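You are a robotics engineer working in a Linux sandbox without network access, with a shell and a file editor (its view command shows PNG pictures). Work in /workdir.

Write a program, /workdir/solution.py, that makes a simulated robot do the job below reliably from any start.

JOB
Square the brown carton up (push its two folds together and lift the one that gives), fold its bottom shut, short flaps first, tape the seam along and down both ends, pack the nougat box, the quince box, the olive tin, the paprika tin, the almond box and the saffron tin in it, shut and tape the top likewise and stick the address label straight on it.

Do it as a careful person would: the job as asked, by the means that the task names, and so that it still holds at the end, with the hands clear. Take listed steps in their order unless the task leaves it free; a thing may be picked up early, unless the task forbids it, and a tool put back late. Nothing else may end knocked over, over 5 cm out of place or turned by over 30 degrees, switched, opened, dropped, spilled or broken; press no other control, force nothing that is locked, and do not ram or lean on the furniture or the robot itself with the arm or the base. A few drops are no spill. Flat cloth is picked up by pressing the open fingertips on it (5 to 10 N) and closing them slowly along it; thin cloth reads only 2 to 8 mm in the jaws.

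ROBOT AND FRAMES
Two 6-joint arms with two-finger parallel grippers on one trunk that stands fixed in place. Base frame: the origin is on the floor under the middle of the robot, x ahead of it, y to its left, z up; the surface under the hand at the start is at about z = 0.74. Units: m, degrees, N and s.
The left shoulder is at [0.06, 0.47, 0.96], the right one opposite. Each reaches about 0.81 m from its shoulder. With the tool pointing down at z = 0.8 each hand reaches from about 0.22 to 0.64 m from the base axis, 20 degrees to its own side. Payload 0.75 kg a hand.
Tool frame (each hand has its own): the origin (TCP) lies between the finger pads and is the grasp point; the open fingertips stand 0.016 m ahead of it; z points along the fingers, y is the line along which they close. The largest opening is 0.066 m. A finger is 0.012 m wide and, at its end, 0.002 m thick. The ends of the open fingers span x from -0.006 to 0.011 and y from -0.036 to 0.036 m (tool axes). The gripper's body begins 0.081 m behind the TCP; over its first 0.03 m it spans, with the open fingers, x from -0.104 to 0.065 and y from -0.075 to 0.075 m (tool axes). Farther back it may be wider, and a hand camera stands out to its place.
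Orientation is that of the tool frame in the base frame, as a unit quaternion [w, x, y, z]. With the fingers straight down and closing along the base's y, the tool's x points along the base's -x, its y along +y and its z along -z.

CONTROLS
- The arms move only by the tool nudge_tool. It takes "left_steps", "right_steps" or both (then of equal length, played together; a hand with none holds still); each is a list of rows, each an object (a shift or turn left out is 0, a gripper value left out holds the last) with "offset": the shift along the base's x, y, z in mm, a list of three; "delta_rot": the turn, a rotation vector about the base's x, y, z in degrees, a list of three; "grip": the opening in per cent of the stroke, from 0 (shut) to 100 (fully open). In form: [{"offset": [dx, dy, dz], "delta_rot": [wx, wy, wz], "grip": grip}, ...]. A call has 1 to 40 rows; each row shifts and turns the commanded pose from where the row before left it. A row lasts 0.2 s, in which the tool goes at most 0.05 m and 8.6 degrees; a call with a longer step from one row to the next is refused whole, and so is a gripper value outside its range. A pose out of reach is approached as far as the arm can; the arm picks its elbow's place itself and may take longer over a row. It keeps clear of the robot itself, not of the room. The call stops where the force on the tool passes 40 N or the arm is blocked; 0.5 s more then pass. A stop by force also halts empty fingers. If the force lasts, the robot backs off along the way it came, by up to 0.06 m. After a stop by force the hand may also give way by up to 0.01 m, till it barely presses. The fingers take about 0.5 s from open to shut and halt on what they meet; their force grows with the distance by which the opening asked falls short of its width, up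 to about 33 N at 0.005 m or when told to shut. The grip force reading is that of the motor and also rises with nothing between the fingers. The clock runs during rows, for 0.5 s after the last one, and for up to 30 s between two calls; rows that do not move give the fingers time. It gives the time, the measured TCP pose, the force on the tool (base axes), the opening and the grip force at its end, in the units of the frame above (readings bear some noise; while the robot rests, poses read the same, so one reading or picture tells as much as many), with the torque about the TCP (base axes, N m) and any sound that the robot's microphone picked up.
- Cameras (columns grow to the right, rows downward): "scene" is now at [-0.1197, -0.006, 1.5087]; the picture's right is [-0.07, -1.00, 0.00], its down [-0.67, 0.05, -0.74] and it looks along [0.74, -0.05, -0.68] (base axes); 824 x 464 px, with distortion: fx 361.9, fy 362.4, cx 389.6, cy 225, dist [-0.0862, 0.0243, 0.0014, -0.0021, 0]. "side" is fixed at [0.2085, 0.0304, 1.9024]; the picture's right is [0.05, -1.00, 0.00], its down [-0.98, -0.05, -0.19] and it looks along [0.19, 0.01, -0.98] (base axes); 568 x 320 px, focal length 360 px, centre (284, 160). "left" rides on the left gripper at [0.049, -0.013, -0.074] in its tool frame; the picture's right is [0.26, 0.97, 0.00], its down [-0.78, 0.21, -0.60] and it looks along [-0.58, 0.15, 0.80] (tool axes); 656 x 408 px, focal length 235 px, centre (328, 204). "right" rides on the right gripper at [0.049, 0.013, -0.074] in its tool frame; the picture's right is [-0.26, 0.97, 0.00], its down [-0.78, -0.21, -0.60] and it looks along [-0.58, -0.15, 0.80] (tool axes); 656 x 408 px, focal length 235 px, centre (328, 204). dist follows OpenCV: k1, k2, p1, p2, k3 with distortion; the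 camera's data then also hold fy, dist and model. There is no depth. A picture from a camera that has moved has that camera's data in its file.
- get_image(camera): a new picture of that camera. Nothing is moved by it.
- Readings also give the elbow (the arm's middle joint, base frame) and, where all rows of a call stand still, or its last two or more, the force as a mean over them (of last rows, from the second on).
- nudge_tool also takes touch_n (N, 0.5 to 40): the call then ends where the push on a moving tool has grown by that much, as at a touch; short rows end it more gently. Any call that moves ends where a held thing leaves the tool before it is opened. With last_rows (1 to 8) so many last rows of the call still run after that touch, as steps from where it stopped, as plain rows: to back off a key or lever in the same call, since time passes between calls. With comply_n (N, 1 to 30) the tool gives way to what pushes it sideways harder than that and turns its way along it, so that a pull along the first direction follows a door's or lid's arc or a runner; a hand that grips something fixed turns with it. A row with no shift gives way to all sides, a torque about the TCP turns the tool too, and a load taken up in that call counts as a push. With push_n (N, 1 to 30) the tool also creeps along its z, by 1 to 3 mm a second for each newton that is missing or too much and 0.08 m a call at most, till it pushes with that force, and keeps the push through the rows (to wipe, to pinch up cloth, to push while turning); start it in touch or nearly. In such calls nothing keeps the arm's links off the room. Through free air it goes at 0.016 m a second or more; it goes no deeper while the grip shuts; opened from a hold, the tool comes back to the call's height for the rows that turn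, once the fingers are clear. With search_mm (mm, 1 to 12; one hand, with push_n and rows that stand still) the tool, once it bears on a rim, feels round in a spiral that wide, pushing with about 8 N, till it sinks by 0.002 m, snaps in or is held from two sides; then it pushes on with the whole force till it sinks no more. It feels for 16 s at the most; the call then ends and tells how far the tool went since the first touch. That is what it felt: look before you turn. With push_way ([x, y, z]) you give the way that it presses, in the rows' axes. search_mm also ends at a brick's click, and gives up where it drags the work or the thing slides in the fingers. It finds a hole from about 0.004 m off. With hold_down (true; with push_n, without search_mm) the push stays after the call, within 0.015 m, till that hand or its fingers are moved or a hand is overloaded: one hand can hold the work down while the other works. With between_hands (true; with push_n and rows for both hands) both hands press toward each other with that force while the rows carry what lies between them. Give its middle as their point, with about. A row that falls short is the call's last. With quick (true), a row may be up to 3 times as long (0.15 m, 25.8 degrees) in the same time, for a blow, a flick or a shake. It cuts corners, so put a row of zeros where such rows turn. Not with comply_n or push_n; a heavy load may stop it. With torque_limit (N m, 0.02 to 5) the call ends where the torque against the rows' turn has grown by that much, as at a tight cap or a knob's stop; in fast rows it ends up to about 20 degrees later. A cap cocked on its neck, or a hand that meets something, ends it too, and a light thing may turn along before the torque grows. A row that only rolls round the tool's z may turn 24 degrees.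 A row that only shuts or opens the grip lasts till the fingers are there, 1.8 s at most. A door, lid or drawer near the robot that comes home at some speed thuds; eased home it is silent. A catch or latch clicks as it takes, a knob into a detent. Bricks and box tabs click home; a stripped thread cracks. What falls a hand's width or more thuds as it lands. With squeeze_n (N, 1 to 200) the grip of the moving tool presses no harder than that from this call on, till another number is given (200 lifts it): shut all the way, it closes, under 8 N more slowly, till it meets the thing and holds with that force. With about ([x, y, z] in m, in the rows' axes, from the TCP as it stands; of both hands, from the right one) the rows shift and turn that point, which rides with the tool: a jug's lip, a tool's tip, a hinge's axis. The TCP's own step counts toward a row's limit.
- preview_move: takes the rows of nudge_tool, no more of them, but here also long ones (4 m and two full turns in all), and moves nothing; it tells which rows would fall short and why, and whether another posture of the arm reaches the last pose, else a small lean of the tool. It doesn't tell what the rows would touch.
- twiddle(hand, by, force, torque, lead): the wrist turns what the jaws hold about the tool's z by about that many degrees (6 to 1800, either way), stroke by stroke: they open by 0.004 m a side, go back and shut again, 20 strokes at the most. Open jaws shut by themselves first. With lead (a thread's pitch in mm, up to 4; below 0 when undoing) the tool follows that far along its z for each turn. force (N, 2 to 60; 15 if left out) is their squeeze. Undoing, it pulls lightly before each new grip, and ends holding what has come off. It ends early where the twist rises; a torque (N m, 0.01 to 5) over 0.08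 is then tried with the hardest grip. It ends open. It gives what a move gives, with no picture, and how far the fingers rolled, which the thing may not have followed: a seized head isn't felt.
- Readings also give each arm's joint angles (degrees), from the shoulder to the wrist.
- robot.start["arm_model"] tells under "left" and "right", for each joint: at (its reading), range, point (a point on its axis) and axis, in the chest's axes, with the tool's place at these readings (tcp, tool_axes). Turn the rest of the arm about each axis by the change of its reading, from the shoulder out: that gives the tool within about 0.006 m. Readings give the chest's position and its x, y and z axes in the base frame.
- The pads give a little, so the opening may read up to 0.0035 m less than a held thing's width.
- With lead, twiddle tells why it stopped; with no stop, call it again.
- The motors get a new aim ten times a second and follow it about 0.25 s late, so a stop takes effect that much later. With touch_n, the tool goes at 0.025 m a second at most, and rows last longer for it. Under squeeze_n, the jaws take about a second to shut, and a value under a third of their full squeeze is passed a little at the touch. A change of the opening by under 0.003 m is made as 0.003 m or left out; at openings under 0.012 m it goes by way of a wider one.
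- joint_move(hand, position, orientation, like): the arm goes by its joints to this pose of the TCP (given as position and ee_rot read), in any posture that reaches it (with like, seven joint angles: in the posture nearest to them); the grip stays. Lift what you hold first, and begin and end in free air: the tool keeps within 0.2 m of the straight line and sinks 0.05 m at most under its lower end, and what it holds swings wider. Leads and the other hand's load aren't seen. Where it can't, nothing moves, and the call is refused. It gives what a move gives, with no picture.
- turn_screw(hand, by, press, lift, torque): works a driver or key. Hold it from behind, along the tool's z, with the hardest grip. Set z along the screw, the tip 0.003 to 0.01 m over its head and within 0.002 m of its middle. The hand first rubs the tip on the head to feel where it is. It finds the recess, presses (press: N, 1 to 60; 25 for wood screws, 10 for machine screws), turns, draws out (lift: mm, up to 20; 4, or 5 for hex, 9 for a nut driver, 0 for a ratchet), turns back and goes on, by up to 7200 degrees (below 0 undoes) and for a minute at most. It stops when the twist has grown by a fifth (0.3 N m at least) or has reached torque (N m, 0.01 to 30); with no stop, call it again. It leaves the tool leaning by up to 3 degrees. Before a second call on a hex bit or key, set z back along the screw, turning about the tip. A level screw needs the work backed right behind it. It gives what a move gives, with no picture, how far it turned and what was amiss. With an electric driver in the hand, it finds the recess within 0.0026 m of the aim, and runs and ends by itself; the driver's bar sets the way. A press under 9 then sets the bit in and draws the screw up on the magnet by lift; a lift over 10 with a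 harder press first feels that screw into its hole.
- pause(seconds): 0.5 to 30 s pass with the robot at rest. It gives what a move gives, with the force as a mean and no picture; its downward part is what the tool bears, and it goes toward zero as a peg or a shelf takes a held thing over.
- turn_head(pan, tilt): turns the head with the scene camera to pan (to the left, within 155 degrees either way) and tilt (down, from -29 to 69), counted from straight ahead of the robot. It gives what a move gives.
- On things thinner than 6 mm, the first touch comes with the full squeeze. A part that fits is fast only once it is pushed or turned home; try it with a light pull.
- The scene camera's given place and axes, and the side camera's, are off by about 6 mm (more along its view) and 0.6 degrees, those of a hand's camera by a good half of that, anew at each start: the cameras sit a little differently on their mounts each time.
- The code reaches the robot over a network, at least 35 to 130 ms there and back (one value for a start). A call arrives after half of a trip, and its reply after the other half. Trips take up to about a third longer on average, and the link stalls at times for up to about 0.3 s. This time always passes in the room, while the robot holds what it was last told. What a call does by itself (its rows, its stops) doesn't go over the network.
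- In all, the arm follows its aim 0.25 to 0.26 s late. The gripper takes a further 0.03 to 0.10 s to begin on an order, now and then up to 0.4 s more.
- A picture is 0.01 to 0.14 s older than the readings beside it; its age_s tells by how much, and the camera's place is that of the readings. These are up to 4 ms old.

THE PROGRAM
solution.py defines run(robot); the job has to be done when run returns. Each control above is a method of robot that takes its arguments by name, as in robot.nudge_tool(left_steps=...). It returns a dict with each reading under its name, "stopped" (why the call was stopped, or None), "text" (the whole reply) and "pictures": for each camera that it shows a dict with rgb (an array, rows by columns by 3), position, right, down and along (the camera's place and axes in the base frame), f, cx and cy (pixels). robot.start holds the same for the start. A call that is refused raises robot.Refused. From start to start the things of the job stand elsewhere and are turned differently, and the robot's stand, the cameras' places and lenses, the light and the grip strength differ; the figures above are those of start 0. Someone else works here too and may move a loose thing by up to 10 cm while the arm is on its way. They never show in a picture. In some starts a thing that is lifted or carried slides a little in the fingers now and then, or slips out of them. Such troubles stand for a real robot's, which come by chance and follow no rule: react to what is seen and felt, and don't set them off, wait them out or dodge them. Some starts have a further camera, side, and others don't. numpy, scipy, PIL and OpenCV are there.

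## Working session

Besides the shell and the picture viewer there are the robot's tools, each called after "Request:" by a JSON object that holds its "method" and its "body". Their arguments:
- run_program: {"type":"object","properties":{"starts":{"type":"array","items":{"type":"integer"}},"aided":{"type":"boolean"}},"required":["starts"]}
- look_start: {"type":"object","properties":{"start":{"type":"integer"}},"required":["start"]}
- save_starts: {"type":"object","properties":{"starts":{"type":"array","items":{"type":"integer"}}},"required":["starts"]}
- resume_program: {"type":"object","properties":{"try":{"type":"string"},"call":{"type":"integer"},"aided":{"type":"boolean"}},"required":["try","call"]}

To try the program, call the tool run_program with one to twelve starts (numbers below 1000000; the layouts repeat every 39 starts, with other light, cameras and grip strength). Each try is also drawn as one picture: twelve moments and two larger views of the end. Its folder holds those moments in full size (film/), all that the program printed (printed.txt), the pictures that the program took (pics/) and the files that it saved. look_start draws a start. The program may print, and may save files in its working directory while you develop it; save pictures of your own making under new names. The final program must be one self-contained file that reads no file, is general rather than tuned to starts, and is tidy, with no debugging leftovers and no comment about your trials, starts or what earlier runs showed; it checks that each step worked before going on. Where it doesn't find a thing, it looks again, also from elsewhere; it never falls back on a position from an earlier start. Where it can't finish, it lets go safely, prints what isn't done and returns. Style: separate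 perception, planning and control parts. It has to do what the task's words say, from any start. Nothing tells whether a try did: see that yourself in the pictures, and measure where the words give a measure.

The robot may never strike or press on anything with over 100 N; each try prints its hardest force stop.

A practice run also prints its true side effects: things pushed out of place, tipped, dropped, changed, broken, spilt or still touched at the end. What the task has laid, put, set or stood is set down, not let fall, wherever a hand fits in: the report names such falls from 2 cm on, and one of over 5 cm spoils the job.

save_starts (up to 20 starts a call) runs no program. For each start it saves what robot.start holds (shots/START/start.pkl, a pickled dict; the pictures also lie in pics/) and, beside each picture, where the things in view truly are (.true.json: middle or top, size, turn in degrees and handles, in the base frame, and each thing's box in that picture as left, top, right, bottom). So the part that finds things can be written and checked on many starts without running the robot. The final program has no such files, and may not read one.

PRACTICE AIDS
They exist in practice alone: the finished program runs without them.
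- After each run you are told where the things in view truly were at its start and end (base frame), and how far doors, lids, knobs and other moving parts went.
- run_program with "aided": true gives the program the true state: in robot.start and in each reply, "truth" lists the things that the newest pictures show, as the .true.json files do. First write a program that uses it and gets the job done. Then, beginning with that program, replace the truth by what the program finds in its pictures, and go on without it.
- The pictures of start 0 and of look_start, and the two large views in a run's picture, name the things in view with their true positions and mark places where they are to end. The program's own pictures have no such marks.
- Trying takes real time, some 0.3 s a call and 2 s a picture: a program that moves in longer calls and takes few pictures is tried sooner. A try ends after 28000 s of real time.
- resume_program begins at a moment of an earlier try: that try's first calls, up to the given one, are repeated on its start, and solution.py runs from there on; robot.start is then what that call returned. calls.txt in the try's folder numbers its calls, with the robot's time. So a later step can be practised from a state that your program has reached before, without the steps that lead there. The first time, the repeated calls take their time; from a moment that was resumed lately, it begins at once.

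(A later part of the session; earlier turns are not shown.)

```bash
cd /workdir && cat src/e_plan.py
```

```text
# ======================================================================================
# Planning: room to move, postures and routes
# ======================================================================================

PARK = {h: inverse(h, Pose(SHOULDER[h] + vec(0.27, 0, 0.1), DOWN)) for h in HANDS}
OTHER = {"left": "right", "right": "left"}


def block(low, high):
    return Box(Pose((vec(*low) + high) / 2, np.eye(3)), (vec(*high) - low) / 2)


class Room:
    """What the arms have to keep clear of: the parts of each thing."""

    def __init__(self):
        self.things = {"table": [block((-1, -2, 0), (2, 2, TABLE))],
                       "platform": [block((-0.3, -0.7, 0), (PLATFORM_FRONT - 0.01, 0.7, PLATFORM_TOP - 0.01))],
                       "leaflet": [block((0.58, -0.25, 0), (0.9, 0.3, 0.95))]}

    def gaps(self, balls, but=()):
        """For each ball, how far it keeps from everything."""
        return np.min([part.distance(balls[:, :3]) for name, parts in self.things.items() if name not in but
                       for part in parts], axis=0) - balls[:, 3]


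def between(balls, others):
    """For each ball, how far it keeps from the others."""
    apart = np.linalg.norm(balls[:, None, :3] - others[:, :3], axis=2) - others[:, 3]
    return apart.min(1) - balls[:, 3]


def raised(hand, q, height):
    """A posture like q with the hand that much higher, or as near to that as the arm comes."""
    higher = inverse(hand, forward(hand, q) + Z * height, q)
    if joint_margin(higher) > 0 and np.abs(higher - q).max() < 40 and abs(higher[4]) > 14 and higher[4] * q[4] > 0:
        return higher
    return q - vec(0, np.degrees(height / 0.4), 0, 0, 0, 0)


def route(hand, start, end, gap_at):
    """Postures that lead from start to end; gap_at tells how much room a list of postures has."""
    wanted = min(0.025, gap_at([start]) - 0.002, gap_at([end]) - 0.002)
    home = np.r_[PARK[hand][:3], (start[3:] + end[3:]) / 2]
    home[4] = np.sign(end[4]) * max(abs(home[4]), 30)
    ways = [[raised(hand, start, a)] * (a > 0) + middle + [raised(hand, end, b)] * (b > 0) + [end]
            for middle in ([], [home])
            for a, b in ((0, 0), (0.04, 0), (0, 0.04), (0.04, 0.04), (0.1, 0), (0, 0.1), (0.1, 0.1), (0.2, 0.2))]
    best = (-1, None)
    for way in ways:
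        gap = gap_at([q for a, b in zip([start] + way, way) for q in joint_path(hand, a, b)])
        if gap >= wanted:
            return way
        best = max(best, (gap, way), key=lambda item: item[0])
    if best[0] < min(wanted, 0) - 0.004:
        raise Failure(f"the {hand} arm finds no free way")
    return best[1]


def viewpoints(hand, mount, points, heights, offsets, gap_at, aside=0):
    """Postures whose hand camera has most of the points in the part of its picture that the fingers leave free."""
    sight, target, found = frame(mount.R @ vec(0, -0.42, 1), x=X), np.mean(points, axis=0), []
    for height, offset, around, roll in itertools.product(heights, offsets, range(0, 360, 60), range(0, 360, 30)):
        eye = target + aside + heading(around + roll / 6) * offset + Z * height
        R = frame(target - eye, x=heading(roll)) @ sight.T
        q = inverse(hand, Pose(eye - R @ mount.p, R))
        if joint_margin(q) > 8 and q[4] > 20 and q[2] > 30 and abs(q[3]) < 100 and abs(q[5]) < 165 and gap_at([q]) > 0.035:
            x, y, z = ((points - eye) @ R @ mount.R).T
            found.append((((np.abs(x) < 1.25 * z) & (np.abs(y + 0.43 * z) < 0.38 * z)).sum(), q))
    return [q for count, q in found if count == max(count for count, _ in found)]


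def shortest_tour(start, postures):
    tour, left = [start], list(postures)
    while left:
        tour.append(left.pop(int(np.argmin([np.abs(q - tour[-1]).max() for q in left]))))
    return tour[1:]


# A stroke is a list of stops of one tool: its pose, and the force and torque that it exerts there.

def wrench(force, lever=(0, 0, 0)):
    """A force that the tool exerts at this offset from the TCP, with its torque."""
    return np.r_[force, cross(lever, force)]


def stop(pose, force=0 * Z):
    return pose, wrench(force, pose.R[:, 2] * TIP)


def rate(hand, stroke, gap_at, flipped=False):
    """The least margin along a stroke, in degrees and millimetres alike, and its first posture."""
    q = inverse(hand, stroke[0][0])
    postures = [flip(q) if flipped and q is not None else q]
    for pose, _ in stroke[1:]:
        postures.append(None if postures[-1] is None else inverse(hand, pose, postures[-1]))
    if postures[-1] is None:
        return -99.0, None
    joints = min(min(joint_margin(q), abs(q[4]) - 10, q[2] - 30) for q in postures)
    return min(joints, 1000 * gap_at(postures)), postures[0]


def best_stroke(hand, strokes, gap_at, near, flips=(False,), enough=12):
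    """The margin, index and first posture of the best of these strokes; earlier ones are preferred."""
    rated = [(*rate(hand, stroke, gap_at, flipped), i) for i, stroke in enumerate(strokes) for flipped in flips]
    margin, q, i = max(rated, key=lambda r: -99 if r[1] is None else
                       min(r[0], enough) - 0.01 * np.abs(r[1] - near).max() - 3 * r[2] / len(strokes))
    return margin, i, q


def leaning(toward, tilt):
    """The direction that points down, and by tilt toward a level direction."""
    return -Z * cosd(tilt) + toward * sind(tilt)


def within_reach(hand, point, z):
    """z, leant away from the shoulder till the wrist is well within reach."""
    away = unit((point - SHOULDER[hand]) * (1, 1, 0))
    for _ in range(60):
        if norm(point - z * (HAND_LENGTH + TIP) - SHOULDER[hand]) < 0.575:
            break
        z = unit(z + away * 0.02)
    return z


def at_edge(point, R, x):
    """The tool's pose that has this point on the fingertips' end, so far along the tool's x."""
    return Pose(point - R @ vec(x, 0, TIP), R)


BACK_EDGE, TIP_MIDDLE, FRONT_EDGE = -0.006, 0.0025, 0.011


def part_way(carton, goal, part):
    return carton.moved(carton.numbers[:3] + (goal.numbers[:3] - carton.numbers[:3]) * part)


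# ======================================================================================
# Planning: the strokes that square the carton up, stand it, fold it and turn it over
# ======================================================================================

def dragging(carton, goal):
    """Both hands press on the flat carton and take it along; they let go after stop -3."""
    strokes = {h: [] for h in HANDS}
    for hand, side in zip(HANDS, (1, -1)):
        R = frame(leaning(-Y * side, 8), y=Y)
        spots = [c.middle + heading(90 + c.yaw - (carton.yaw + goal.yaw) / 2) * side * 0.09
                 for c in (part_way(carton, goal, part) for part in np.linspace(0, 1, 5))]
        poses = [at_edge(spot + Z * 0.004, R, TIP_MIDDLE) for spot in spots]
        force = unit(spots[-1] - spots[0]) * 2 - Z * 6
        strokes[hand] = ([stop(poses[0] + Z * 0.06), stop(poses[0] + Z * 0.012), stop(poses[0]), stop(poses[0], -Z * 6)]
                         + [stop(pose, force) for pose in poses[1:]] + [stop(poses[-1] + Z * 0.003), stop(poses[-1] + Z * 0.06)])
    return strokes


def fold_tools(carton, corner):
    """The tools' axes for pushing on the two folds."""
    left, right = 17 + min(70, 45 * np.clip((corner - 30) / 80, 0, 2)), 20 + 25 * np.clip((corner - 30) / 60, 0, 1)
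    return frame(leaning(carton.u, left), y=carton.w), frame(leaning(-carton.u, right), y=-carton.w)


def popping(carton):
    """Both hands come down beside the flat carton's folds and push; from stop 5 on the right one lifts its fold."""
    u, (left, right) = carton.u, fold_tools(carton, 0)
    low = carton.middle * (1, 1, 0) - u * 0.177 + Z * (TABLE + 0.0055)
    strokes = {"left": [stop(at_edge(low - u * 0.01 + Z * z, left, BACK_EDGE)) for z in (0.07, 0.015, 0)],
               "right": [stop(at_edge(low + u * 0.364 + Z * (z + 0.003), right, BACK_EDGE)) for z in (0.07, 0.015, 0)]}
    for slope, force in ((0.5, 0), (0.5, 6), (2, 8), (4, 10), (6, 12), (8, 14), (10, 16), (12, 18)):
        way = u * cosd(slope) + Z * sind(slope)
        strokes["left"].append(stop(at_edge(low, left, BACK_EDGE), way * force))
        strokes["right"].append(stop(at_edge(low + way * 0.354, right, BACK_EDGE), -way * force))
    return strokes


def squeezing(carton, stops):
    """Both hands on the two sharp folds, through these stops: the corner's angle, how far they press in, how hard."""
    u, strokes = carton.u, {h: [] for h in HANDS}
    for corner, lead, force in stops:
        slope = np.interp(corner, (max(45, carton.corner), 120, 140), (0, 24, 30))
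        foot = (carton.middle * (1, 1, 0) + Z * (TABLE + 0.0035)
                + u * (LENGTH / 2 - WIDTH / 2 * cosd(carton.corner) + 0.05 * (cosd(carton.corner) - cosd(corner))))
        low = foot + LENGTH * (Z * sind(slope) - u * cosd(slope))
        high = foot + WIDTH * (u * cosd(corner - slope) + Z * sind(corner - slope))
        way, (left, right) = unit(high - low), fold_tools(carton, corner)
        strokes["left"].append(stop(at_edge(low - u * 0.003 + Z * 0.002 + way * lead, left, BACK_EDGE), way * force))
        strokes["right"].append(stop(at_edge(high + u * 0.003 - way * lead, right, BACK_EDGE), -way * force))
    return strokes


def standing_up(carton, goal):
    """Ways for the right hand to pinch the lying carton's upper near flap and tip the carton onto its far ones."""
    strokes = []
    for skew in (25, 10, 40):
        poses = []
        for part in np.linspace(0, 1, 13):
            R = rot_z(carton.yaw + (goal.yaw - carton.yaw) * part ** 2) @ rot_x(90 - 90 * part)
            pose = Pose(carton.middle + (goal.middle - carton.middle) * part, R)
            lowest = pose @ vec(0, -(WIDTH + CARD) / 2, -HEIGHT / 2 - FLAP)
            pose = pose + Z * (TABLE + 0.002 * cosd(90 * part) + 0.004 * sind(180 * part) - lowest[2])
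            bend = max(0, 12 - 72 * part)
            way = vec(0, -sind(bend), -cosd(bend))
            hinge = vec(0.02, WIDTH / 2 * sind(carton.corner) + CARD / 2, HEIGHT / 2 + 0.001)
            poses.append(pose @ Pose(hinge - way * 0.052, frame(way * cosd(skew) - X * sind(skew), x=X)))
        under, back = poses[0] - Z * 0.009, -poses[0].R[:, 2]
        strokes.append([stop(p) for p in [under + back * 0.045 + Z * 0.01, under, *poses, poses[-1] - poses[-1].R[:, 2] * 0.05]])
    return strokes


def shifting(carton, goal):
    """Ways to pinch a raised long flap and slide the carton by it."""
    strokes = []
    for side, roll in itertools.product((LEFT, RIGHT), (1, -1)):
        poses = [c.hinge(side) @ Pose(Z * 0.057, frame(-Z, y=roll * Y))
                 for c in (part_way(carton, goal, part) for part in np.linspace(0, 1, 9))]
        strokes.append([stop(p) for p in [poses[0] + Z * 0.045, poses[0], *(p + Z * 0.002 for p in poses), poses[-1] + Z * 0.045]])
    return strokes


SHORT_CREASE, LONG_CREASE = 0.0028, 0.0058  # N m per degree


def folding(carton, side, stops, axes, way=1, pressing=True):
    """Fingertips that fold a flap in (or out, with way -1) through these stops of angle and radius.

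    axes gives the tool's axes from the angle and the point of touch.
    """
    hinge, stroke = carton.hinge(side), []
    ahead, stiffness = -way * hinge.R[:, 1], (LONG_CREASE if side % 2 else SHORT_CREASE) * pressing
    for angle, radius in stops:
        along, face = Z * cosd(angle) + ahead * sind(angle), Z * sind(angle) - ahead * cosd(angle)
        point = hinge.p + Z * 0.001 + along * radius
        R = axes(angle, point)
        lean = atan2d(R[:, 2] @ ahead, -R[2, 2])
        if angle < -lean:  # then the flap's edge rides on the side of the fingers
            point, face = point + (along + R[:, 2]) * (0.07 - radius), -Z * sind(lean) - ahead * cosd(lean)
        thickness = 0.0015 + 0.0085 * abs(face @ R[:, 0]) + 0.002 * abs(face @ R[:, 1])
        moment = stiffness * np.clip(angle - way * carton.flaps[side], 0, 0.22 * max(angle, 0) + 24)
        stroke.append(stop(at_edge(point + face * thickness, R, TIP_MIDDLE), -face * moment / radius))
    return stroke


def led_in(stroke, *offsets):
    """The stroke, after stops at these offsets from its first."""
    return [stop(stroke[0][0] + offset) for offset in offsets] + stroke


def short_side(carton, hand):
    """The short flap that lies toward this hand's side."""
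    return FAR if (carton.u[1] > 0) == (hand == "left") else NEAR


def overfolding(carton, hand, side):
    """A short flap is folded well past shut, so that it stays near shut, and let back; the hold is at stop 8."""
    out = carton.hinge(side).R[:, 1]
    if carton.stance == ON_FLAPS:
        deepest, radii = 143, (0.052, 0.05, 0.045, 0.035, 0.026, 0.024, 0.024)

        def axes(angle, point):
            return frame(within_reach(hand, point, leaning(-out, np.interp(angle, (0, 100), (20, 5)))), x=-out)
    else:
        deepest, radii = 137, (0.055, 0.055, 0.055, 0.048, 0.04, 0.04, 0.042)

        def axes(angle, point):
            if side == FAR:
                return frame(within_reach(hand, point, leaning(-carton.w, 20)), x=carton.w)
            return frame(within_reach(hand, point, leaning(-out, 22)), x=-out)

    first = min(carton.flaps[side], 85)
    angles = np.maximum((first, 20, 45, 65, 90, 110, deepest), first)
    stops = [(a, np.interp(a, (0, 20, 45, 65, 90, 110, deepest), radii)) for a in angles]
    back = folding(carton, side, [(a, radii[4]) for a in (110, 80, 60)], axes, pressing=False)
    clear = (out * cosd(first) + Z * sind(first)) * 0.018
    return led_in(folding(carton, side, stops, axes), clear + Z * 0.04, clear) + back + [stop(back[-1][0] + Z * 0.07)]


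def splaying(carton, hand):
    """A long flap is bent outward, out of the way, and let back; the hold is at stop 10."""
    side = LEFT if hand == "left" else RIGHT
    out = carton.hinge(side).R[:, 1]

    def axes(angle, point):
        return frame(within_reach(hand, point, leaning(-out, 25)), x=carton.w)

    first = min(-carton.flaps[side], 60)
    stroke = folding(carton, side, [(a, 0.052) for a in np.linspace(first, 120, 9)], axes, -1)
    back = folding(carton, side, [(a, 0.052) for a in (105, 85, 65)], axes, -1, False)
    clear = (Z * sind(first) - out * cosd(first)) * 0.014
    return led_in(stroke, clear + Z * 0.04, clear) + back + [stop(back[-1][0] + Z * 0.06)]


def closing(carton, hand):
    """Ways to fold a long flap shut."""
    side, strokes = LEFT if hand == "left" else RIGHT, []
    out, first = carton.hinge(side).R[:, 1], carton.flaps[side] - 2
    for skew in (0, 12, 25):
        R = frame(leaning(-out * cosd(skew) + carton.u * sind(skew), 45), x=-Z)
        stroke = folding(carton, side, [(a, 0.052) for a in np.linspace(first, 90, 12)], lambda angle, point: R)
        clear = out * 0.02 + Z * 0.015 * (first > 20)
        back = clear - R[:, 2] * 0.035
        strokes.append(led_in(stroke, back + Z * 0.03, back, clear))
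    return strokes


def on_lid(carton, back, aside, skew, tilt):
    """The left tool's pose with its fingertips on the shut flaps, so far toward the near end and to the left."""
    R = frame(leaning(carton.u * sind(skew) - carton.w * cosd(skew), tilt), x=-Z)
    return at_edge(carton.top - carton.u * back + carton.w * aside, R, FRONT_EDGE)


def flap_arc(carton, angle):
    """From a place on the shut left flap to where that is with the flap at this angle."""
    return 0.0526 * (carton.w * (1 - sind(angle)) + Z * cosd(angle))


def spanning(carton):
    """The left hand folds its flap shut again and holds both down, a finger on each."""
    pose = on_lid(carton, 0.06, 0, 35, 42)
    return ([stop(pose + flap_arc(carton, 35) + Z * 0.02), stop(pose + flap_arc(carton, 38))]
            + [stop(pose + flap_arc(carton, a), -(Z * sind(a) + carton.w * cosd(a)) * (a - 45) / 7.5) for a in range(50, 91, 10)]
            + [stop(pose, -Z * 17)])


def pinning(carton):
    """The left hand holds the carton down beside the tape's way."""
    pose = on_lid(carton, 0.04, 0.053, 25, 45)
    return [stop(pose + Z * 0.012), stop(pose + Z * 0.004), stop(pose, -Z * 3), stop(pose, -Z * 15)]


def turning_over(carton, goal):
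    """The open left hand rolls the carton about the shut right one, which is its other pivot."""
    start, end = carton.middle + Z * 0.002, goal.middle - Z * 0.006
    keys = ([(0, start[2], 4)] * 2 + [(0, 0.89, 4)]
            + [(a, np.interp(a, (0, 25, 90, 180), (0.905, 0.918, 0.91, 0.85)), np.interp(a, (110, 180), (4, 10)))
               for a in range(0, 181, 10)] + [(180, 0.81, 13)] + [(180, end[2], 13)] * 2)
    strokes = {h: [] for h in HANDS}
    for i, (angle, height, tilt) in enumerate(keys):
        c = part_way(carton, goal, angle / 180)
        middle, force = vec(*c.middle[:2], height), c.w * (8 if 0 < i < len(keys) - 1 else 0)
        left = frame(-c.w, y=rot(c.w, 186 + angle) @ c.u) @ rot_y(tilt)
        strokes["left"].append(stop(at_edge(middle + c.w * 0.073, left, BACK_EDGE), -force))
        strokes["right"].append(stop(at_edge(middle - c.w * 0.073 - Z * 0.009, frame(c.w, x=-Z) @ rot_y(35), BACK_EDGE), force))
    for hand, side in zip(HANDS, (1, -1)):
        last, out = strokes[hand][-1][0], goal.w * side
        strokes[hand] = (led_in(strokes[hand], carton.w * side * 0.035 + Z * 0.01, carton.w * side * 0.012)
                         + [stop(last + out * 0.015), stop(last + out * 0.025 + Z * 0.05), stop(last + out * 0.04 + Z * 0.15)])
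    return strokes


# ======================================================================================
# Planning: the strokes with the tape gun, the goods and the label
# ======================================================================================

GUN_GRIP = Pose(vec(-0.178, 0.0355, -0.004), rot_y(-42) @ DOWN)
GUN_WEIGHT, GUN_MIDDLE = 2.8, vec(-0.12, 0.052, 0)


def gun_stop(gun, grip, force=0 * Z):
    """The stop that has the gun at this pose, carried, and exerting this force with its roller."""
    tool = gun @ grip
    return tool, wrench(Z * GUN_WEIGHT, gun @ GUN_MIDDLE - tool.p) + wrench(force, gun.p - tool.p)


def fetching_gun(gun, grip):
    """The gun is gripped at stop 2; backward, this puts it down."""
    tool = gun @ grip
    return [stop(tool - tool.R[:, 2] * 0.06 + Z * 0.03), stop(tool - tool.R[:, 2] * 0.035), stop(tool)] + [
        gun_stop(gun + Z * height, grip) for height in (0.003, 0.02, 0.1)]


TAPING = {  # the roller's middle along the seam and above the lid, its push along the seam and down, the gun's pitch
    "over the far end": [(-0.14, 0.04, 0, 0, 78)],
    "to the far end": [(-0.14, 0.02, 0, 0, 78), (-0.135, -0.045, 0, 0, 78)],
    "up the far end": [(-0.121, -0.045, 0, 0, 78), (-0.12, -0.045, 3.5, 0, 78), (-0.12, -0.005, 3.5, 0, 78),
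                       (-0.1184, 0.006, 3, 2, 78), (-0.114, 0.0104, 2, 3.5, 78), (-0.108, 0.012, 1, 4.5, 78),
                       (-0.095, 0.012, 1, 4.5, 77)],
    "to the middle": [(-0.03, 0.012, 1, 4.5, 68)],
    "past the middle": [(0.04, 0.012, 1, 4.5, 56)],
    "to the near edge": [(0.09, 0.012, 1, 4, 46)],
    "round the near edge": [(0.112, 0.012, 1, 4, 43), (0.122, 0.007, 1, 2.5, 42), (0.126, -0.003, 0, 1.5, 42), (0.124, -0.012, 0, 1, 42)],
    "down the near end": [(0.121, -0.014, -3.5, 1, 42), (0.12, -0.052, -3.5, 1, 42)],
    "off": [(0.135, -0.05, 0, 0, 43), (0.145, -0.02, 0, 0, 44), (0.14, 0.06, 0, 0, 48)],
}


def taping(carton, grip, *legs):
    """The gun is drawn toward the robot, handle first."""
    way, stroke = -carton.u, []
    for along, above, onward, down, pitch in (row for leg in legs for row in TAPING[leg]):
        nose, up = -way * cosd(pitch) - Z * sind(pitch), Z * cosd(pitch) - way * sind(pitch)
        gun = Pose(carton.top + way * along + Z * above, np.column_stack([nose, up, cross(nose, up)]))
        stroke.append(gun_stop(gun, grip, way * onward - Z * down))
    return stroke


STOWAGE = {  # along and across the carton, above the table; where along its length it is gripped
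    "nougat box": (0.055, -0.004, 0.008, 0), "quince box": (0, -0.028, 0.004, 0.012),
    "olive tin": (-0.056, 0.022, 0.008, -0.012), "paprika tin": (0, 0.037, 0.004, -0.01),
    "almond box": (0, -0.028, 0.038, 0.008), "saffron tin": (0, 0.035, 0.044, -0.004),
}


def goods_grip(name, half):
    return at_tips(vec(STOWAGE[name][3], 0, half[2] - 0.014), frame(leaning(-X, 12), x=X))


def picking(name, box):
    """Ways to take one of the goods; the hand looks from the first stop."""
    tools = [box.pose @ Pose(0 * Z, rot_z(turn)) @ goods_grip(name, box.half) for turn in (0, 180)]
    return [[stop(tool + Z * z) for z in (0.085, 0.028, 0, 0.03, 0.09)] for tool in tools]


def stowed(name, half, carton):
    along, across, floor, _ = STOWAGE[name]
    middle = carton.middle * (1, 1, 0) + carton.u * along + carton.w * across + Z * (TABLE + floor + half[2])
    return Box(Pose(middle, rot_z(carton.yaw + 90)), half)


def stowing(name, half, carton):
    """Goods at the ends go in leaning, so that the hand clears the short flaps; they are let go at stop 3."""
    along, grip, place = STOWAGE[name][0], goods_grip(name, half), stowed(name, half, carton).pose
    tilt = 17 * np.sign(along)
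    rise = 0.004 + half[2] * (cosd(tilt) - 1) + half[1] * abs(sind(tilt))
    down = (place.turned(rot(carton.w, -tilt), place.p) + Z * rise) @ grip
    over = (place - carton.u * along * 0.9 + Z * (rise + 0.035)) @ grip
    top = over + Z * (0.96 - over.p[2])
    return [stop(p) for p in (top, over, down + Z * 0.012, down, down + Z * 0.02, over + Z * 0.02, top)]


def peeling(label):
    """Ways to pinch the label's free end and peel it off; it is pinched at stop 2."""
    way, strokes = label.pose.R[:, 0], []
    for pitch, side in itertools.product((35, 45, 55), (1, -1)):
        tool = at_tips(label.pose.p - way * 0.033, frame(leaning(way, 90 - pitch), y=side * Z))
        strokes.append([stop(tool + way * ahead + Z * up) for ahead, up in
                        ((-0.03, 0.04), (-0.03, 0.002), (0, 0), (0.023, 0.057), (0.023, 0.12))])
    return strokes


LABEL_ASIDE = -0.034


def laying(carton, side):
    """The label is laid along the seam, its hanging end first; the fingers draw out after stop 5."""
    middle, R = carton.top + carton.w * LABEL_ASIDE, frame(leaning(carton.u, 65), y=side * Z)
    poses = [at_tips(middle + carton.u * (0.045 - 0.078 * cosd(a)) + Z * (0.078 * sind(a) + 0.003), R) for a in (30, 20, 10, 0)]
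    return [stop(p) for p in (poses[0] + Z * 0.07, poses[0] + Z * 0.015, *poses,
                              poses[-1] - carton.u * 0.04 + Z * 0.004, poses[-1] - carton.u * 0.07 + Z * 0.08)]


def dabbing(carton, along):
    """The left fingertips press the label on, so far from its middle."""
    pose = on_lid(carton, -along, LABEL_ASIDE, 0, 35)
    return [stop(pose + Z * 0.04), stop(pose + Z * 0.008), stop(pose), stop(pose, -Z * 5), stop(pose + Z * 0.02)]


# ======================================================================================
# Planning: where to work
# ======================================================================================

def rehearse(room, hand, strokes, opening=0.03, flips=(False,), but=(), load=None):
    """The margin of the best of these strokes, the carton and the other arm aside."""
    def gap_at(postures):
        balls = [arm_balls(hand, q, opening, load)[:-12] for q in postures]
        return room.gaps(np.concatenate(balls), ("carton", *but)).min()

    best = -99.0
    for stroke, flipped in itertools.product(strokes, flips):
        best = max(best, rate(hand, stroke, gap_at, flipped)[0])
        if best > 15:
            break
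    return best


def carton_room(room, carton):
    """How many millimetres the carton keeps from the other things."""
    corners = np.array([part.corners() for part in carton.parts()])
    points = np.concatenate([corners, (corners + corners[:, ::-1][:, [3, 2, 1, 0, 7, 6, 5, 4]]) / 2]).reshape(-1, 3)
    return 1000 * room.gaps(np.c_[points, np.zeros(len(points))], ("carton", "table")).min()


def best_place(places, cost, margins, enough=12):
    """The place of least cost, where each of its margins that is not enough costs too."""
    best = (np.inf, None)
    for place in sorted(places, key=cost):
        total = cost(place)
        for margin in margins(place) if total < best[0] else ():
            total += max(enough - margin, 0) ** 2 / 12
            if total >= best[0]:
                break
        best = min(best, (total, place), key=lambda item: item[0])
    return best[1]


def squaring_place(room, carton):
    """Where the flat carton is to lie so that both folds can be pushed."""
    def cost(c):
        shift = norm(c.middle - carton.middle) + abs(c.yaw - carton.yaw) / 400
        return (2 * (shift > 0) + 20 * shift + 0.25 * max(abs(c.yaw + 90) - 12, 0)
                + 100 * max(abs(c.middle[1]) - 0.05, 0) + 100 * max(abs(c.middle[0] - 0.4) - 0.025, 0))

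    def margins(c):
        yield carton_room(room, c)
        pop, squeeze = popping(c), squeezing(c, [(a, 0, 0) for a in (45, 90, 135)])
        for hand in HANDS:
            yield rehearse(room, hand, [pop[hand][1:4] + squeeze[hand]], 0.066, but=("table",))
        if c is not carton:
            start = carton_room(room, carton)
            yield 12 + 2 * (min(carton_room(room, part_way(carton, c, part)) for part in (0.2, 0.4, 0.7)) - min(start, 4))

    grid = itertools.product(np.arange(0.36, 0.47, 0.02), np.arange(-0.14, 0.17, 0.02), range(-130, -49, 10))
    return best_place([carton] + [carton.moved(numbers) for numbers in grid], cost, margins)


def standing_place(room, carton):
    """Where the lying carton is to be stood, for its short bottom flaps to be folded."""
    def cost(c):
        return 60 * abs(c.middle[1]) + 100 * abs(c.middle[0] - 0.39) + 0.2 * abs(c.yaw + 90) + 10 * norm(c.middle - carton.middle)

    def margins(c):
        yield carton_room(room, c) - 15
        yield rehearse(room, "right", [stroke[::3] for stroke in standing_up(carton, c)])
        for hand in HANDS:
            yield rehearse(room, hand, [overfolding(c, hand, short_side(c, hand))[::4]])

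    grid = itertools.product((0.37, 0.39, 0.41), np.arange(-0.1, 0.15, 0.02), (-105, -90))
    return best_place([Carton(*numbers, carton.corner, ON_FLAPS) for numbers in grid], cost, margins)


GUN_LOAD = np.c_[GUN_GRIP.inverse() @ GUN_BALLS[:, :3], GUN_BALLS[:, 3]]


def taping_margins(room, c):
    yield carton_room(room, c) - 10
    yield rehearse(room, "left", [spanning(c)[::7] + pinning(c)[-1:]], 0.066)
    yield rehearse(room, "right", [taping(c, GUN_GRIP, *TAPING)[::2]], 0.018, but=("gun",), load=GUN_LOAD)
    for hand in HANDS:
        yield rehearse(room, hand, [stroke[::4] for stroke in closing(c, hand)])


def turning_margins(room, c, goal):
    for hand, stroke in turning_over(c, goal).items():
        yield rehearse(room, hand, [stroke[::5] + stroke[-4:-1]], 0.066 * (hand == "left"), (hand == "left",), ("table",))


def packing_margins(room, c):
    yield from taping_margins(room, c.with_flaps({LEFT: -73, RIGHT: -73}))
    for hand in HANDS:
        yield rehearse(room, hand, [overfolding(c, hand, short_side(c, hand))[::4]], 0)
        yield rehearse(room, hand, [splaying(c, hand)[::5]])
    for name in ("nougat box", "olive tin"):
        yield rehearse(room, "left", [stowing(name, np.array(GOODS[name][0]) / 2, c)[:4]], 0.05)
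    yield rehearse(room, "right", [laying(c, side)[::2] for side in (1, -1)], 0.008, (True, False))


def stations(stance):
    grid = itertools.product(np.arange(0.355, 0.45, 0.015), np.arange(-0.135, 0.1, 0.015), (18, 25, 32, 39, 46))
    return [Carton(*numbers, 90, stance) for numbers in grid]


def station_cost(c):
    return 60 * norm(c.middle[:2] - (0.385, -0.03)) + 0.15 * abs(c.yaw - 32)


def bottom_station(room):
    return best_place(stations(ON_FLAPS), station_cost, lambda c: taping_margins(room, c))


def top_station(room, carton):
    """Where the carton is to come down when it is turned over."""
    return best_place(stations(UPRIGHT), station_cost,
                      lambda c: itertools.chain(turning_margins(room, carton, c), packing_margins(room, c)))
```

```bash
cd /workdir && cat src/a_base.py src/f_ctrl.py
```

```text
"""Squares a flat carton up, shuts and tapes it, packs it, and labels it, with two soft arms."""
import functools
import itertools

import cv2
import numpy as np
from scipy.ndimage import map_coordinates
from scipy.optimize import least_squares
from scipy.spatial.transform import Rotation

# ======================================================================================
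# Geometry and the arms' kinematics (metres and degrees)
# ======================================================================================

X, Y, Z = np.eye(3)
HANDS = ("left", "right")


class Failure(Exception):
    """A step cannot be done."""


def vec(*values):
    return np.array(values, float)


def norm(v):
    return float(np.linalg.norm(v))


def unit(v):
    return np.asarray(v, float) / max(norm(v), 1e-12)


def cross(a, b):
    return vec(a[1] * b[2] - a[2] * b[1], a[2] * b[0] - a[0] * b[2], a[0] * b[1] - a[1] * b[0])


def cosd(a):
    return np.cos(np.radians(a))


def sind(a):
    return np.sin(np.radians(a))


def atan2d(y, x):
    return np.degrees(np.arctan2(y, x))


def wrap(a, period=360.0):
    return (a + period / 2) % period - period / 2


def heading(yaw):
    return vec(cosd(yaw), sind(yaw), 0)


def rot_x(a):
    c, s = cosd(a), sind(a)
    return np.array([[1, 0, 0], [0, c, -s], [0, s, c]])


def rot_y(a):
    c, s = cosd(a), sind(a)
    return np.array([[c, 0, s], [0, 1, 0], [-s, 0, c]])


def rot_z(a):
    c, s = cosd(a), sind(a)
    return np.array([[c, -s, 0], [s, c, 0], [0, 0, 1]])


def from_rotvec(w):
    return Rotation.from_rotvec(np.radians(w)).as_matrix()


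def to_rotvec(R):
    return np.degrees(Rotation.from_matrix(R).as_rotvec())


def rot(axis, angle):
    return from_rotvec(unit(axis) * angle)


def frame(z, y=None, x=None):
    """Axes with this z, and with y or x as near as can be to the one given."""
    z = unit(z)
    if y is not None:
        y = unit(y - z * (y @ z))
        return np.column_stack([cross(y, z), y, z])
    x = unit(x - z * (x @ z))
    return np.column_stack([x, cross(z, x), z])


class Pose:
    """A place p and axes R."""

    def __init__(self, p, R):
        self.p, self.R = np.asarray(p, float), R

    def __matmul__(self, other):
        if isinstance(other, Pose):
            return Pose(self.p + self.R @ other.p, self.R @ other.R)
        return np.asarray(other, float) @ self.R.T + self.p

    def __add__(self, shift):
        return Pose(self.p + shift, self.R)

    def __sub__(self, shift):
        return Pose(self.p - shift, self.R)

    def inverse(self):
        return Pose(-self.R.T @ self.p, self.R.T)

    def turned(self, R, about):
        return Pose(about + R @ (self.p - about), R @ self.R)

    def gap(self, other):
        return norm(other.p - self.p), norm(to_rotvec(other.R @ self.R.T))

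    def towards(self, other, part):
        turn = from_rotvec(to_rotvec(other.R @ self.R.T) * part)
        return Pose(self.p + (other.p - self.p) * part, turn @ self.R)


UPPER_ARM, FOREARM, HAND_LENGTH, ELBOW_SKEW = 0.3058, 0.300, 0.1997, 11.28
SHOULDER = {"left": vec(0.06, 0.47, 0.96), "right": vec(0.06, -0.47, 0.96)}
MIRROR = {"left": -1, "right": 1}
JOINT_RANGE = np.array([[-175, 175], [-104, 70], [2, 178], [-175, 175], [-105, 126], [-175, 175]], float)
JOINT_SLACK = vec(0, 0, 0, 0, 0, 7)  # a roll that falls so far short does no harm
WRIST_TO_TOOL = np.array([[0, 0, 1], [0, 1, 0], [-1, 0, 0]], float)
TIP = 0.016
DOWN = frame(-Z, y=Y)


def arm_chain(hand, q):
    """The tool's pose, the elbow, the wrist and the six joint axes."""
    m = MIRROR[hand]
    R1 = rot_z(m * q[0])
    R2 = R1 @ rot_y(q[1] + ELBOW_SKEW - 90)
    R3 = R2 @ rot_y(q[2] - ELBOW_SKEW)
    R4 = R3 @ rot_x(m * q[3])
    R6 = R4 @ rot_y(q[4]) @ rot_x(m * q[5])
    elbow = SHOULDER[hand] + R2[:, 0] * UPPER_ARM
    wrist = elbow + R3[:, 0] * FOREARM
    axes = np.array([m * Z, R1[:, 1], R1[:, 1], m * R3[:, 0], R4[:, 1], m * R6[:, 0]])
    return Pose(wrist + R6[:, 0] * HAND_LENGTH, R6 @ WRIST_TO_TOOL), elbow, wrist, axes


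def forward(hand, q):
    return arm_chain(hand, q)[0]


def inverse(hand, pose, near=None):
    """Joint angles for a pose (elbow up), continuing from `near`; None out of reach."""
    m = MIRROR[hand]
    d = pose.p - pose.R[:, 2] * HAND_LENGTH - SHOULDER[hand]
    span = norm(d)
    if not 0.1 < span < UPPER_ARM + FOREARM - 1e-4:
        return None
    swing = atan2d(d[1], d[0])
    bend = np.degrees(np.arccos((span ** 2 - UPPER_ARM ** 2 - FOREARM ** 2) / (2 * UPPER_ARM * FOREARM)))
    rise = atan2d(d[2], np.hypot(d[0], d[1])) + atan2d(FOREARM * sind(bend), UPPER_ARM + FOREARM * cosd(bend))
    M = (rot_z(swing) @ rot_y(bend - rise)).T @ pose.R @ WRIST_TO_TOOL.T
    q = vec(m * swing, 90 - rise - ELBOW_SKEW, bend + ELBOW_SKEW, m * atan2d(M[1, 0], -M[2, 0]),
            np.degrees(np.arccos(np.clip(M[0, 0], -1, 1))), m * atan2d(M[0, 1], M[0, 2]))
    if near is None:
        return q
    flipped = q * vec(1, 1, 1, 1, -1, 1) + vec(0, 0, 0, 180, 0, 180)
    return min((near + wrap(c - near) for c in (q, flipped)), key=lambda c: norm(c - near))


def flip(q):
    """The wrist's other posture for the same pose."""
    return wrap(q * vec(1, 1, 1, 1, -1, 1) + vec(0, 0, 0, 180, 0, 180))


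def joint_path(hand, start, end):
    """Even steps by the joints."""
    marks = [forward(hand, start + (end - start) * k / 4) for k in range(5)]
    longest = max(max(np.array(m.gap(n)) / (0.036, 6.5)) for m, n in zip(marks, marks[1:]))
    count = int(np.ceil(max(4 * longest, np.abs(end - start).max() / 9, 1e-6)))
    return [start + (end - start) * (k + 1) / count for k in range(count)]


def joint_margin(q):
    if q is None:
        return -99.0
    return float((np.minimum(q - JOINT_RANGE[:, 0], JOINT_RANGE[:, 1] - q) + JOINT_SLACK).min())


def at_tips(point, R, ahead=TIP):
    """The tool's pose that has the middle between the fingertips at this point."""
    return Pose(point - R[:, 2] * ahead, R)


@functools.cache
def hand_balls(opening):
    """The hand as balls (x, y, z, radius) in the tool's axes."""
    fingers = [(0.0025, side * (opening / 2 + 0.7 * r - 0.004), z, r) for side in (-1, 1)
               for z, r in zip(np.linspace(0.009, -0.066, 8), np.linspace(0.008, 0.023, 8))]
    rail = [(0, y, -0.1, 0.027) for y in (-0.055, -0.025, 0.025, 0.055)]
    cameras = [(-0.078, 0, -0.105, 0.032), (-0.04, 0, -0.12, 0.022), (0.048, 0, -0.095, 0.021)]
    return np.array(fingers + rail + cameras + [(0, 0, -0.135, 0.038), (0, 0, -0.175, 0.036)])


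def arm_balls(hand, q, opening, load=None):
    """The hand, the balls of its load if any, and the arm's links."""
    tool, elbow, wrist, _ = arm_chain(hand, q)
    balls = hand_balls(round(opening, 3)) if load is None else np.r_[hand_balls(round(opening, 3)), load]
    links = np.r_[np.linspace(wrist, elbow, 8), np.linspace(elbow, SHOULDER[hand], 7)[1:]]
    return np.r_[np.c_[tool @ balls[:, :3], balls[:, 3]], np.c_[links, np.full(len(links), 0.045)]]


HAND_HULL = np.array([(x, y, z) for x in (-0.104, 0.065) for y in (-0.075, 0.075) for z in (-0.081, -0.111)]
                     + [(x, y, z) for x in (-0.03, 0.03) for y in (-0.03, 0.03) for z in (-0.16, -0.23)]
                     + [(0, y, TIP) for y in (-0.036, 0.036)])
PLATFORM_FRONT, PLATFORM_TOP = 0.185, 0.83


def platform_clearance(pose):
    """How far the hand keeps from the platform that the arms stand on."""
    hull = pose @ HAND_HULL
    return float(np.maximum(hull[:, 0] - PLATFORM_FRONT, hull[:, 2] - PLATFORM_TOP).min())

# ======================================================================================
# Control: soft arms with friction, aimed so that they come to rest where wanted
# ======================================================================================

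FRICTION_BAND = vec(0.27, 0.28, 0.33, 0.17, 0.17, 0.39)
COMPLIANCE = vec(0.8, 0.26, 0.27, 1.0, 0.45, 3.0)  # degrees per N m
ROWS_PER_CALL = 40
WRIST_BEND = 12
NO_PUSH = np.zeros(6)


class Arm:
    """What is known of one arm: its readings, their zero errors, and what it was last told."""

    def __init__(self, hand, reply):
        self.hand = hand
        self.zero = np.zeros(6)
        self.read(reply)
        self.resync()

    def read(self, reply):
        h = self.hand
        coarse = np.delete(np.array(reply[h + "_joint angles"], float), 2)
        fine = inverse(h, told_tool(h, reply), coarse)
        self.q = fine if fine is not None and np.abs(fine - coarse).max() < 0.15 else coarse
        self.force = np.array(reply[h + "_ft_force"], float)
        self.torque = np.array(reply[h + "_ft_torque"], float)
        self.opening = reply[h + "_gripper_width"]

    def resync(self):
        """Takes the arm's present place for the one that is wanted."""
        self.wanted = self.q.copy()
        self.way = np.zeros(6)
        self.aim = self.q - self.sag(self.q)
        self.push, self.extra = NO_PUSH, np.zeros(6)
        self.doubt = 1.0

    @property
    def pose(self):
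        return forward(self.hand, self.q + self.zero)

    @property
    def goal(self):
        return forward(self.hand, self.wanted + self.zero)

    @property
    def shortfall(self):
        return self.goal.p - self.pose.p

    @property
    def blocked(self):
        """Whether the tool feels more than friction explains."""
        return norm(self.force + self.push[:3]) > 11

    def sag(self, q):
        """How far the arm's weight bends each joint."""
        tool, elbow, wrist, axes = arm_chain(self.hand, q)
        middle = wrist + 0.1 * tool.R[:, 2]
        shoulder = SHOULDER[self.hand]

        def lever(joint, origin, point):
            return cross(axes[joint], point - origin)[2]

        return -vec(0, 1.9 * lever(1, shoulder, elbow) + 1.7 * lever(1, shoulder, middle),
                    2.0 * lever(2, elbow, middle), 5.3 * lever(3, wrist, middle), 3.0 * lever(4, wrist, middle), 0)

    def give(self, q, push):
        """How far each joint yields while the tool exerts this force and torque."""
        tool, elbow, wrist, axes = arm_chain(self.hand, q)
        origins = (SHOULDER[self.hand], SHOULDER[self.hand], elbow, wrist, wrist, wrist)
        return COMPLIANCE * [axis @ (cross(tool.p - o, push[:3]) + push[3:]) for axis, o in zip(axes, origins)]

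    def joints_along(self, poses):
        path, q = [], self.wanted + self.zero
        for pose in poses:
            q = inverse(self.hand, pose, q)
            if joint_margin(q) < -2:
                raise Failure(f"the {self.hand} arm does not reach {pose.p.round(3)}")
            path.append(q - self.zero)
        return path

    def row_to(self, q):
        """The row that brings the joints to q, ahead of them by their friction, sag and load."""
        q = np.clip(q, JOINT_RANGE[:, 0] + 1, JOINT_RANGE[:, 1] - 1)
        sag = self.sag(q)
        self.way = np.clip(self.way + (q - self.wanted) / 0.1, -1, 1)
        aim = q - sag + self.way * (FRICTION_BAND + 0.45 * np.abs(sag)) + self.give(q, self.push) + self.extra
        aim = np.clip(aim, JOINT_RANGE[:, 0] - 1, JOINT_RANGE[:, 1] + 1)
        old, new = forward(self.hand, self.aim), forward(self.hand, aim)
        self.wanted, self.aim = q, aim
        return {"offset": ((new.p - old.p) * 1000).tolist(), "delta_rot": to_rotvec(new.R @ old.R.T).tolist()}

    def learn(self, gain):
        """In free air, what is left between wanted and read tells where the aim truly is."""
        if self.blocked:
            return
        self.aim = self.aim + max(gain, self.doubt) * np.clip(self.q - self.wanted, -3, 3)
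        self.doubt *= 0.5


class Body:
    """Moves both arms through true poses."""

    def __init__(self, robot):
        self.robot = robot
        self.arms = {h: Arm(h, robot.start) for h in HANDS}
        self.left, self.right = self.arms["left"], self.arms["right"]
        self.reply = robot.start

    def take(self, reply):
        self.reply = reply
        for arm in self.arms.values():
            arm.read(reply)
        return reply

    def send(self, rows, **options):
        """Plays rows; False if a force or an obstacle stopped them."""
        count = len(next(iter(rows.values())))
        for first in range(0, count, ROWS_PER_CALL):
            steps = {h + "_steps": r[first:first + ROWS_PER_CALL] for h, r in rows.items()}
            reply = self.take(self.robot.nudge_tool(**steps, **options))
            if reply["stopped"]:
                break
        return self.followed(reply, rows)

    def move(self, paths, push=None, step=0.032, turn=6.0, **options):
        """paths: for each hand a pose or a list of poses, passed in step with the other hand's.

        push: for each hand what the tool is to exert there (likewise one or a list); else it stays.
        """
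        def listed(item):
            return item if isinstance(item, list) else [item]

        stops = {h: listed(p) for h, p in paths.items()}
        pushes = {h: [np.r_[f, 0, 0, 0][:6] for f in listed((push or {}).get(h, self.arms[h].push))] for h in paths}
        last = {h: (self.arms[h].goal, self.arms[h].push) for h in paths}
        poses, loads = {h: [] for h in paths}, {h: [] for h in paths}
        for i in range(max(map(len, [*stops.values(), *pushes.values()]))):
            ahead = {h: (stops[h][min(i, len(stops[h]) - 1)], pushes[h][min(i, len(pushes[h]) - 1)]) for h in paths}
            gaps = np.array([(*last[h][0].gap(ahead[h][0]), norm(ahead[h][1] - last[h][1])) for h in paths])
            count = max(1, int(np.ceil((gaps / (step, turn, 4.0)).max() - 1e-6)))
            for h, part in itertools.product(paths, np.arange(1, count + 1) / count):
                poses[h].append(last[h][0].towards(ahead[h][0], part))
                loads[h].append(last[h][1] + (ahead[h][1] - last[h][1]) * part)
            last = ahead
        return self.play({h: self.arms[h].joints_along(poses[h]) for h in paths}, loads, **options)

    def play(self, joints, loads=None, grip=None, free=True, rest=0, **options):
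        """free: the move ends in free air, so that what contact added to the aim is dropped."""
        rows = {h: [] for h in joints}
        for h, path in joints.items():
            arm = self.arms[h]
            for i, q in enumerate(path):
                arm.push = loads[h][i] if loads else arm.push
                arm.extra = arm.extra * (1 - free / min(3 - min(i, 2), len(path) - i))
                rows[h].append(arm.row_to(q))
            rows[h] += [{} for _ in range(rest)]
        rows = within_limits(rows)
        for h, opening in (grip or {}).items():
            rows[h][0]["grip"] = float(np.clip(opening / 0.066 * 100, 0, 100))
        done = self.send(rows, **options)
        if done and free:
            for h in joints:
                self.arms[h].learn(0.35)
        return done

    def insist(self, *hands, gain=1.0, limit=2.0):
        """Against something springy: leads the aim further by what the joints still lack."""
        for h in hands:
            arm = self.arms[h]
            arm.extra = arm.extra + gain * np.clip(arm.wanted - arm.q, -limit, limit)
        return self.play({h: [self.arms[h].wanted] for h in hands}, free=False)

    def travel(self, routes, **options):
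        """Goes by the joints through a list of true joint angles for each hand."""
        paths = {}
        for h, stops in routes.items():
            arm, paths[h] = self.arms[h], []
            start = arm.wanted
            for end in np.array(stops) - arm.zero:
                if start[4] * end[4] < 0:
                    middle = start + (end - start) * np.clip(start[4] / (start[4] - end[4]), 0.3, 0.7)
                    middle[4] = np.sign(start[4]) * WRIST_BEND
                    if not (self.play({h: paths[h] + joint_path(h, start, middle)}) and self.bend_over(h)):
                        return False
                    start, paths[h] = arm.wanted, []
                start, paths[h] = end, paths[h] + joint_path(h, start, end)
        count = max(map(len, paths.values()))
        return self.play({h: path + path[-1:] * (count - len(path)) for h, path in paths.items()}, **options)

    def bend_over(self, hand):
        """Bends the wrist through straight to its other side, which rows cannot be trusted to do."""
        arm = self.arms[hand]
        arm.row_to(arm.wanted * vec(1, 1, 1, 1, -1, 1))
        aim = forward(hand, arm.aim)
        try:
            reply = self.robot.joint_move(hand=hand, position=aim.p.tolist(), like=np.insert(arm.aim, 2, 0).tolist(),
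                                          orientation=np.roll(Rotation.from_matrix(aim.R).as_quat(), 1).tolist())
        except self.robot.Refused:
            arm.resync()
            return False
        return self.followed(self.take(reply), [hand])

    def followed(self, reply, hands):
        """Whether the arms did as told; if not, they go on from where they are."""
        astray = any(abs(self.arms[h].q[3] - self.arms[h].wanted[3]) > 60 for h in hands)
        if not (astray or reply["stopped"] or any("out of reach" in key for key in reply)):
            return True
        for h in hands:
            self.arms[h].resync()
        return False

    def settle(self, *hands, tolerance=0.0012, tries=3):
        """Takes out what friction has left of the last move."""
        for _ in range(tries):
            rows = {}
            for h in hands:
                arm = self.arms[h]
                if norm(arm.shortfall) > tolerance and not arm.blocked:
                    miss = arm.wanted - arm.q
                    arm.way = np.where(np.abs(miss) > 0.08, np.sign(miss), arm.way)
                    rows[h] = [arm.row_to(arm.wanted)]
            if not rows or not self.send(within_limits(rows)):
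                return
            for h in rows:
                self.arms[h].learn(0.7)

    def grip(self, hand, opening, **options):
        self.send({hand: [{"grip": float(np.clip(opening / 0.066 * 100, 0, 100))}]}, **options)
        return self.arms[hand].opening


def within_limits(rows):
    """Splits rows that are longer than the robot allows."""
    out = {h: [] for h in rows}
    for together in zip(*rows.values()):
        size = max(max(norm(r.get("offset", 0)) / 49, norm(r.get("delta_rot", 0)) / 8.4) for r in together)
        parts = max(1, int(np.ceil(size)))
        for h, row in zip(rows, together):
            out[h] += [{key: [x / parts for x in value] for key, value in row.items()} for _ in range(parts)]
    return out
```

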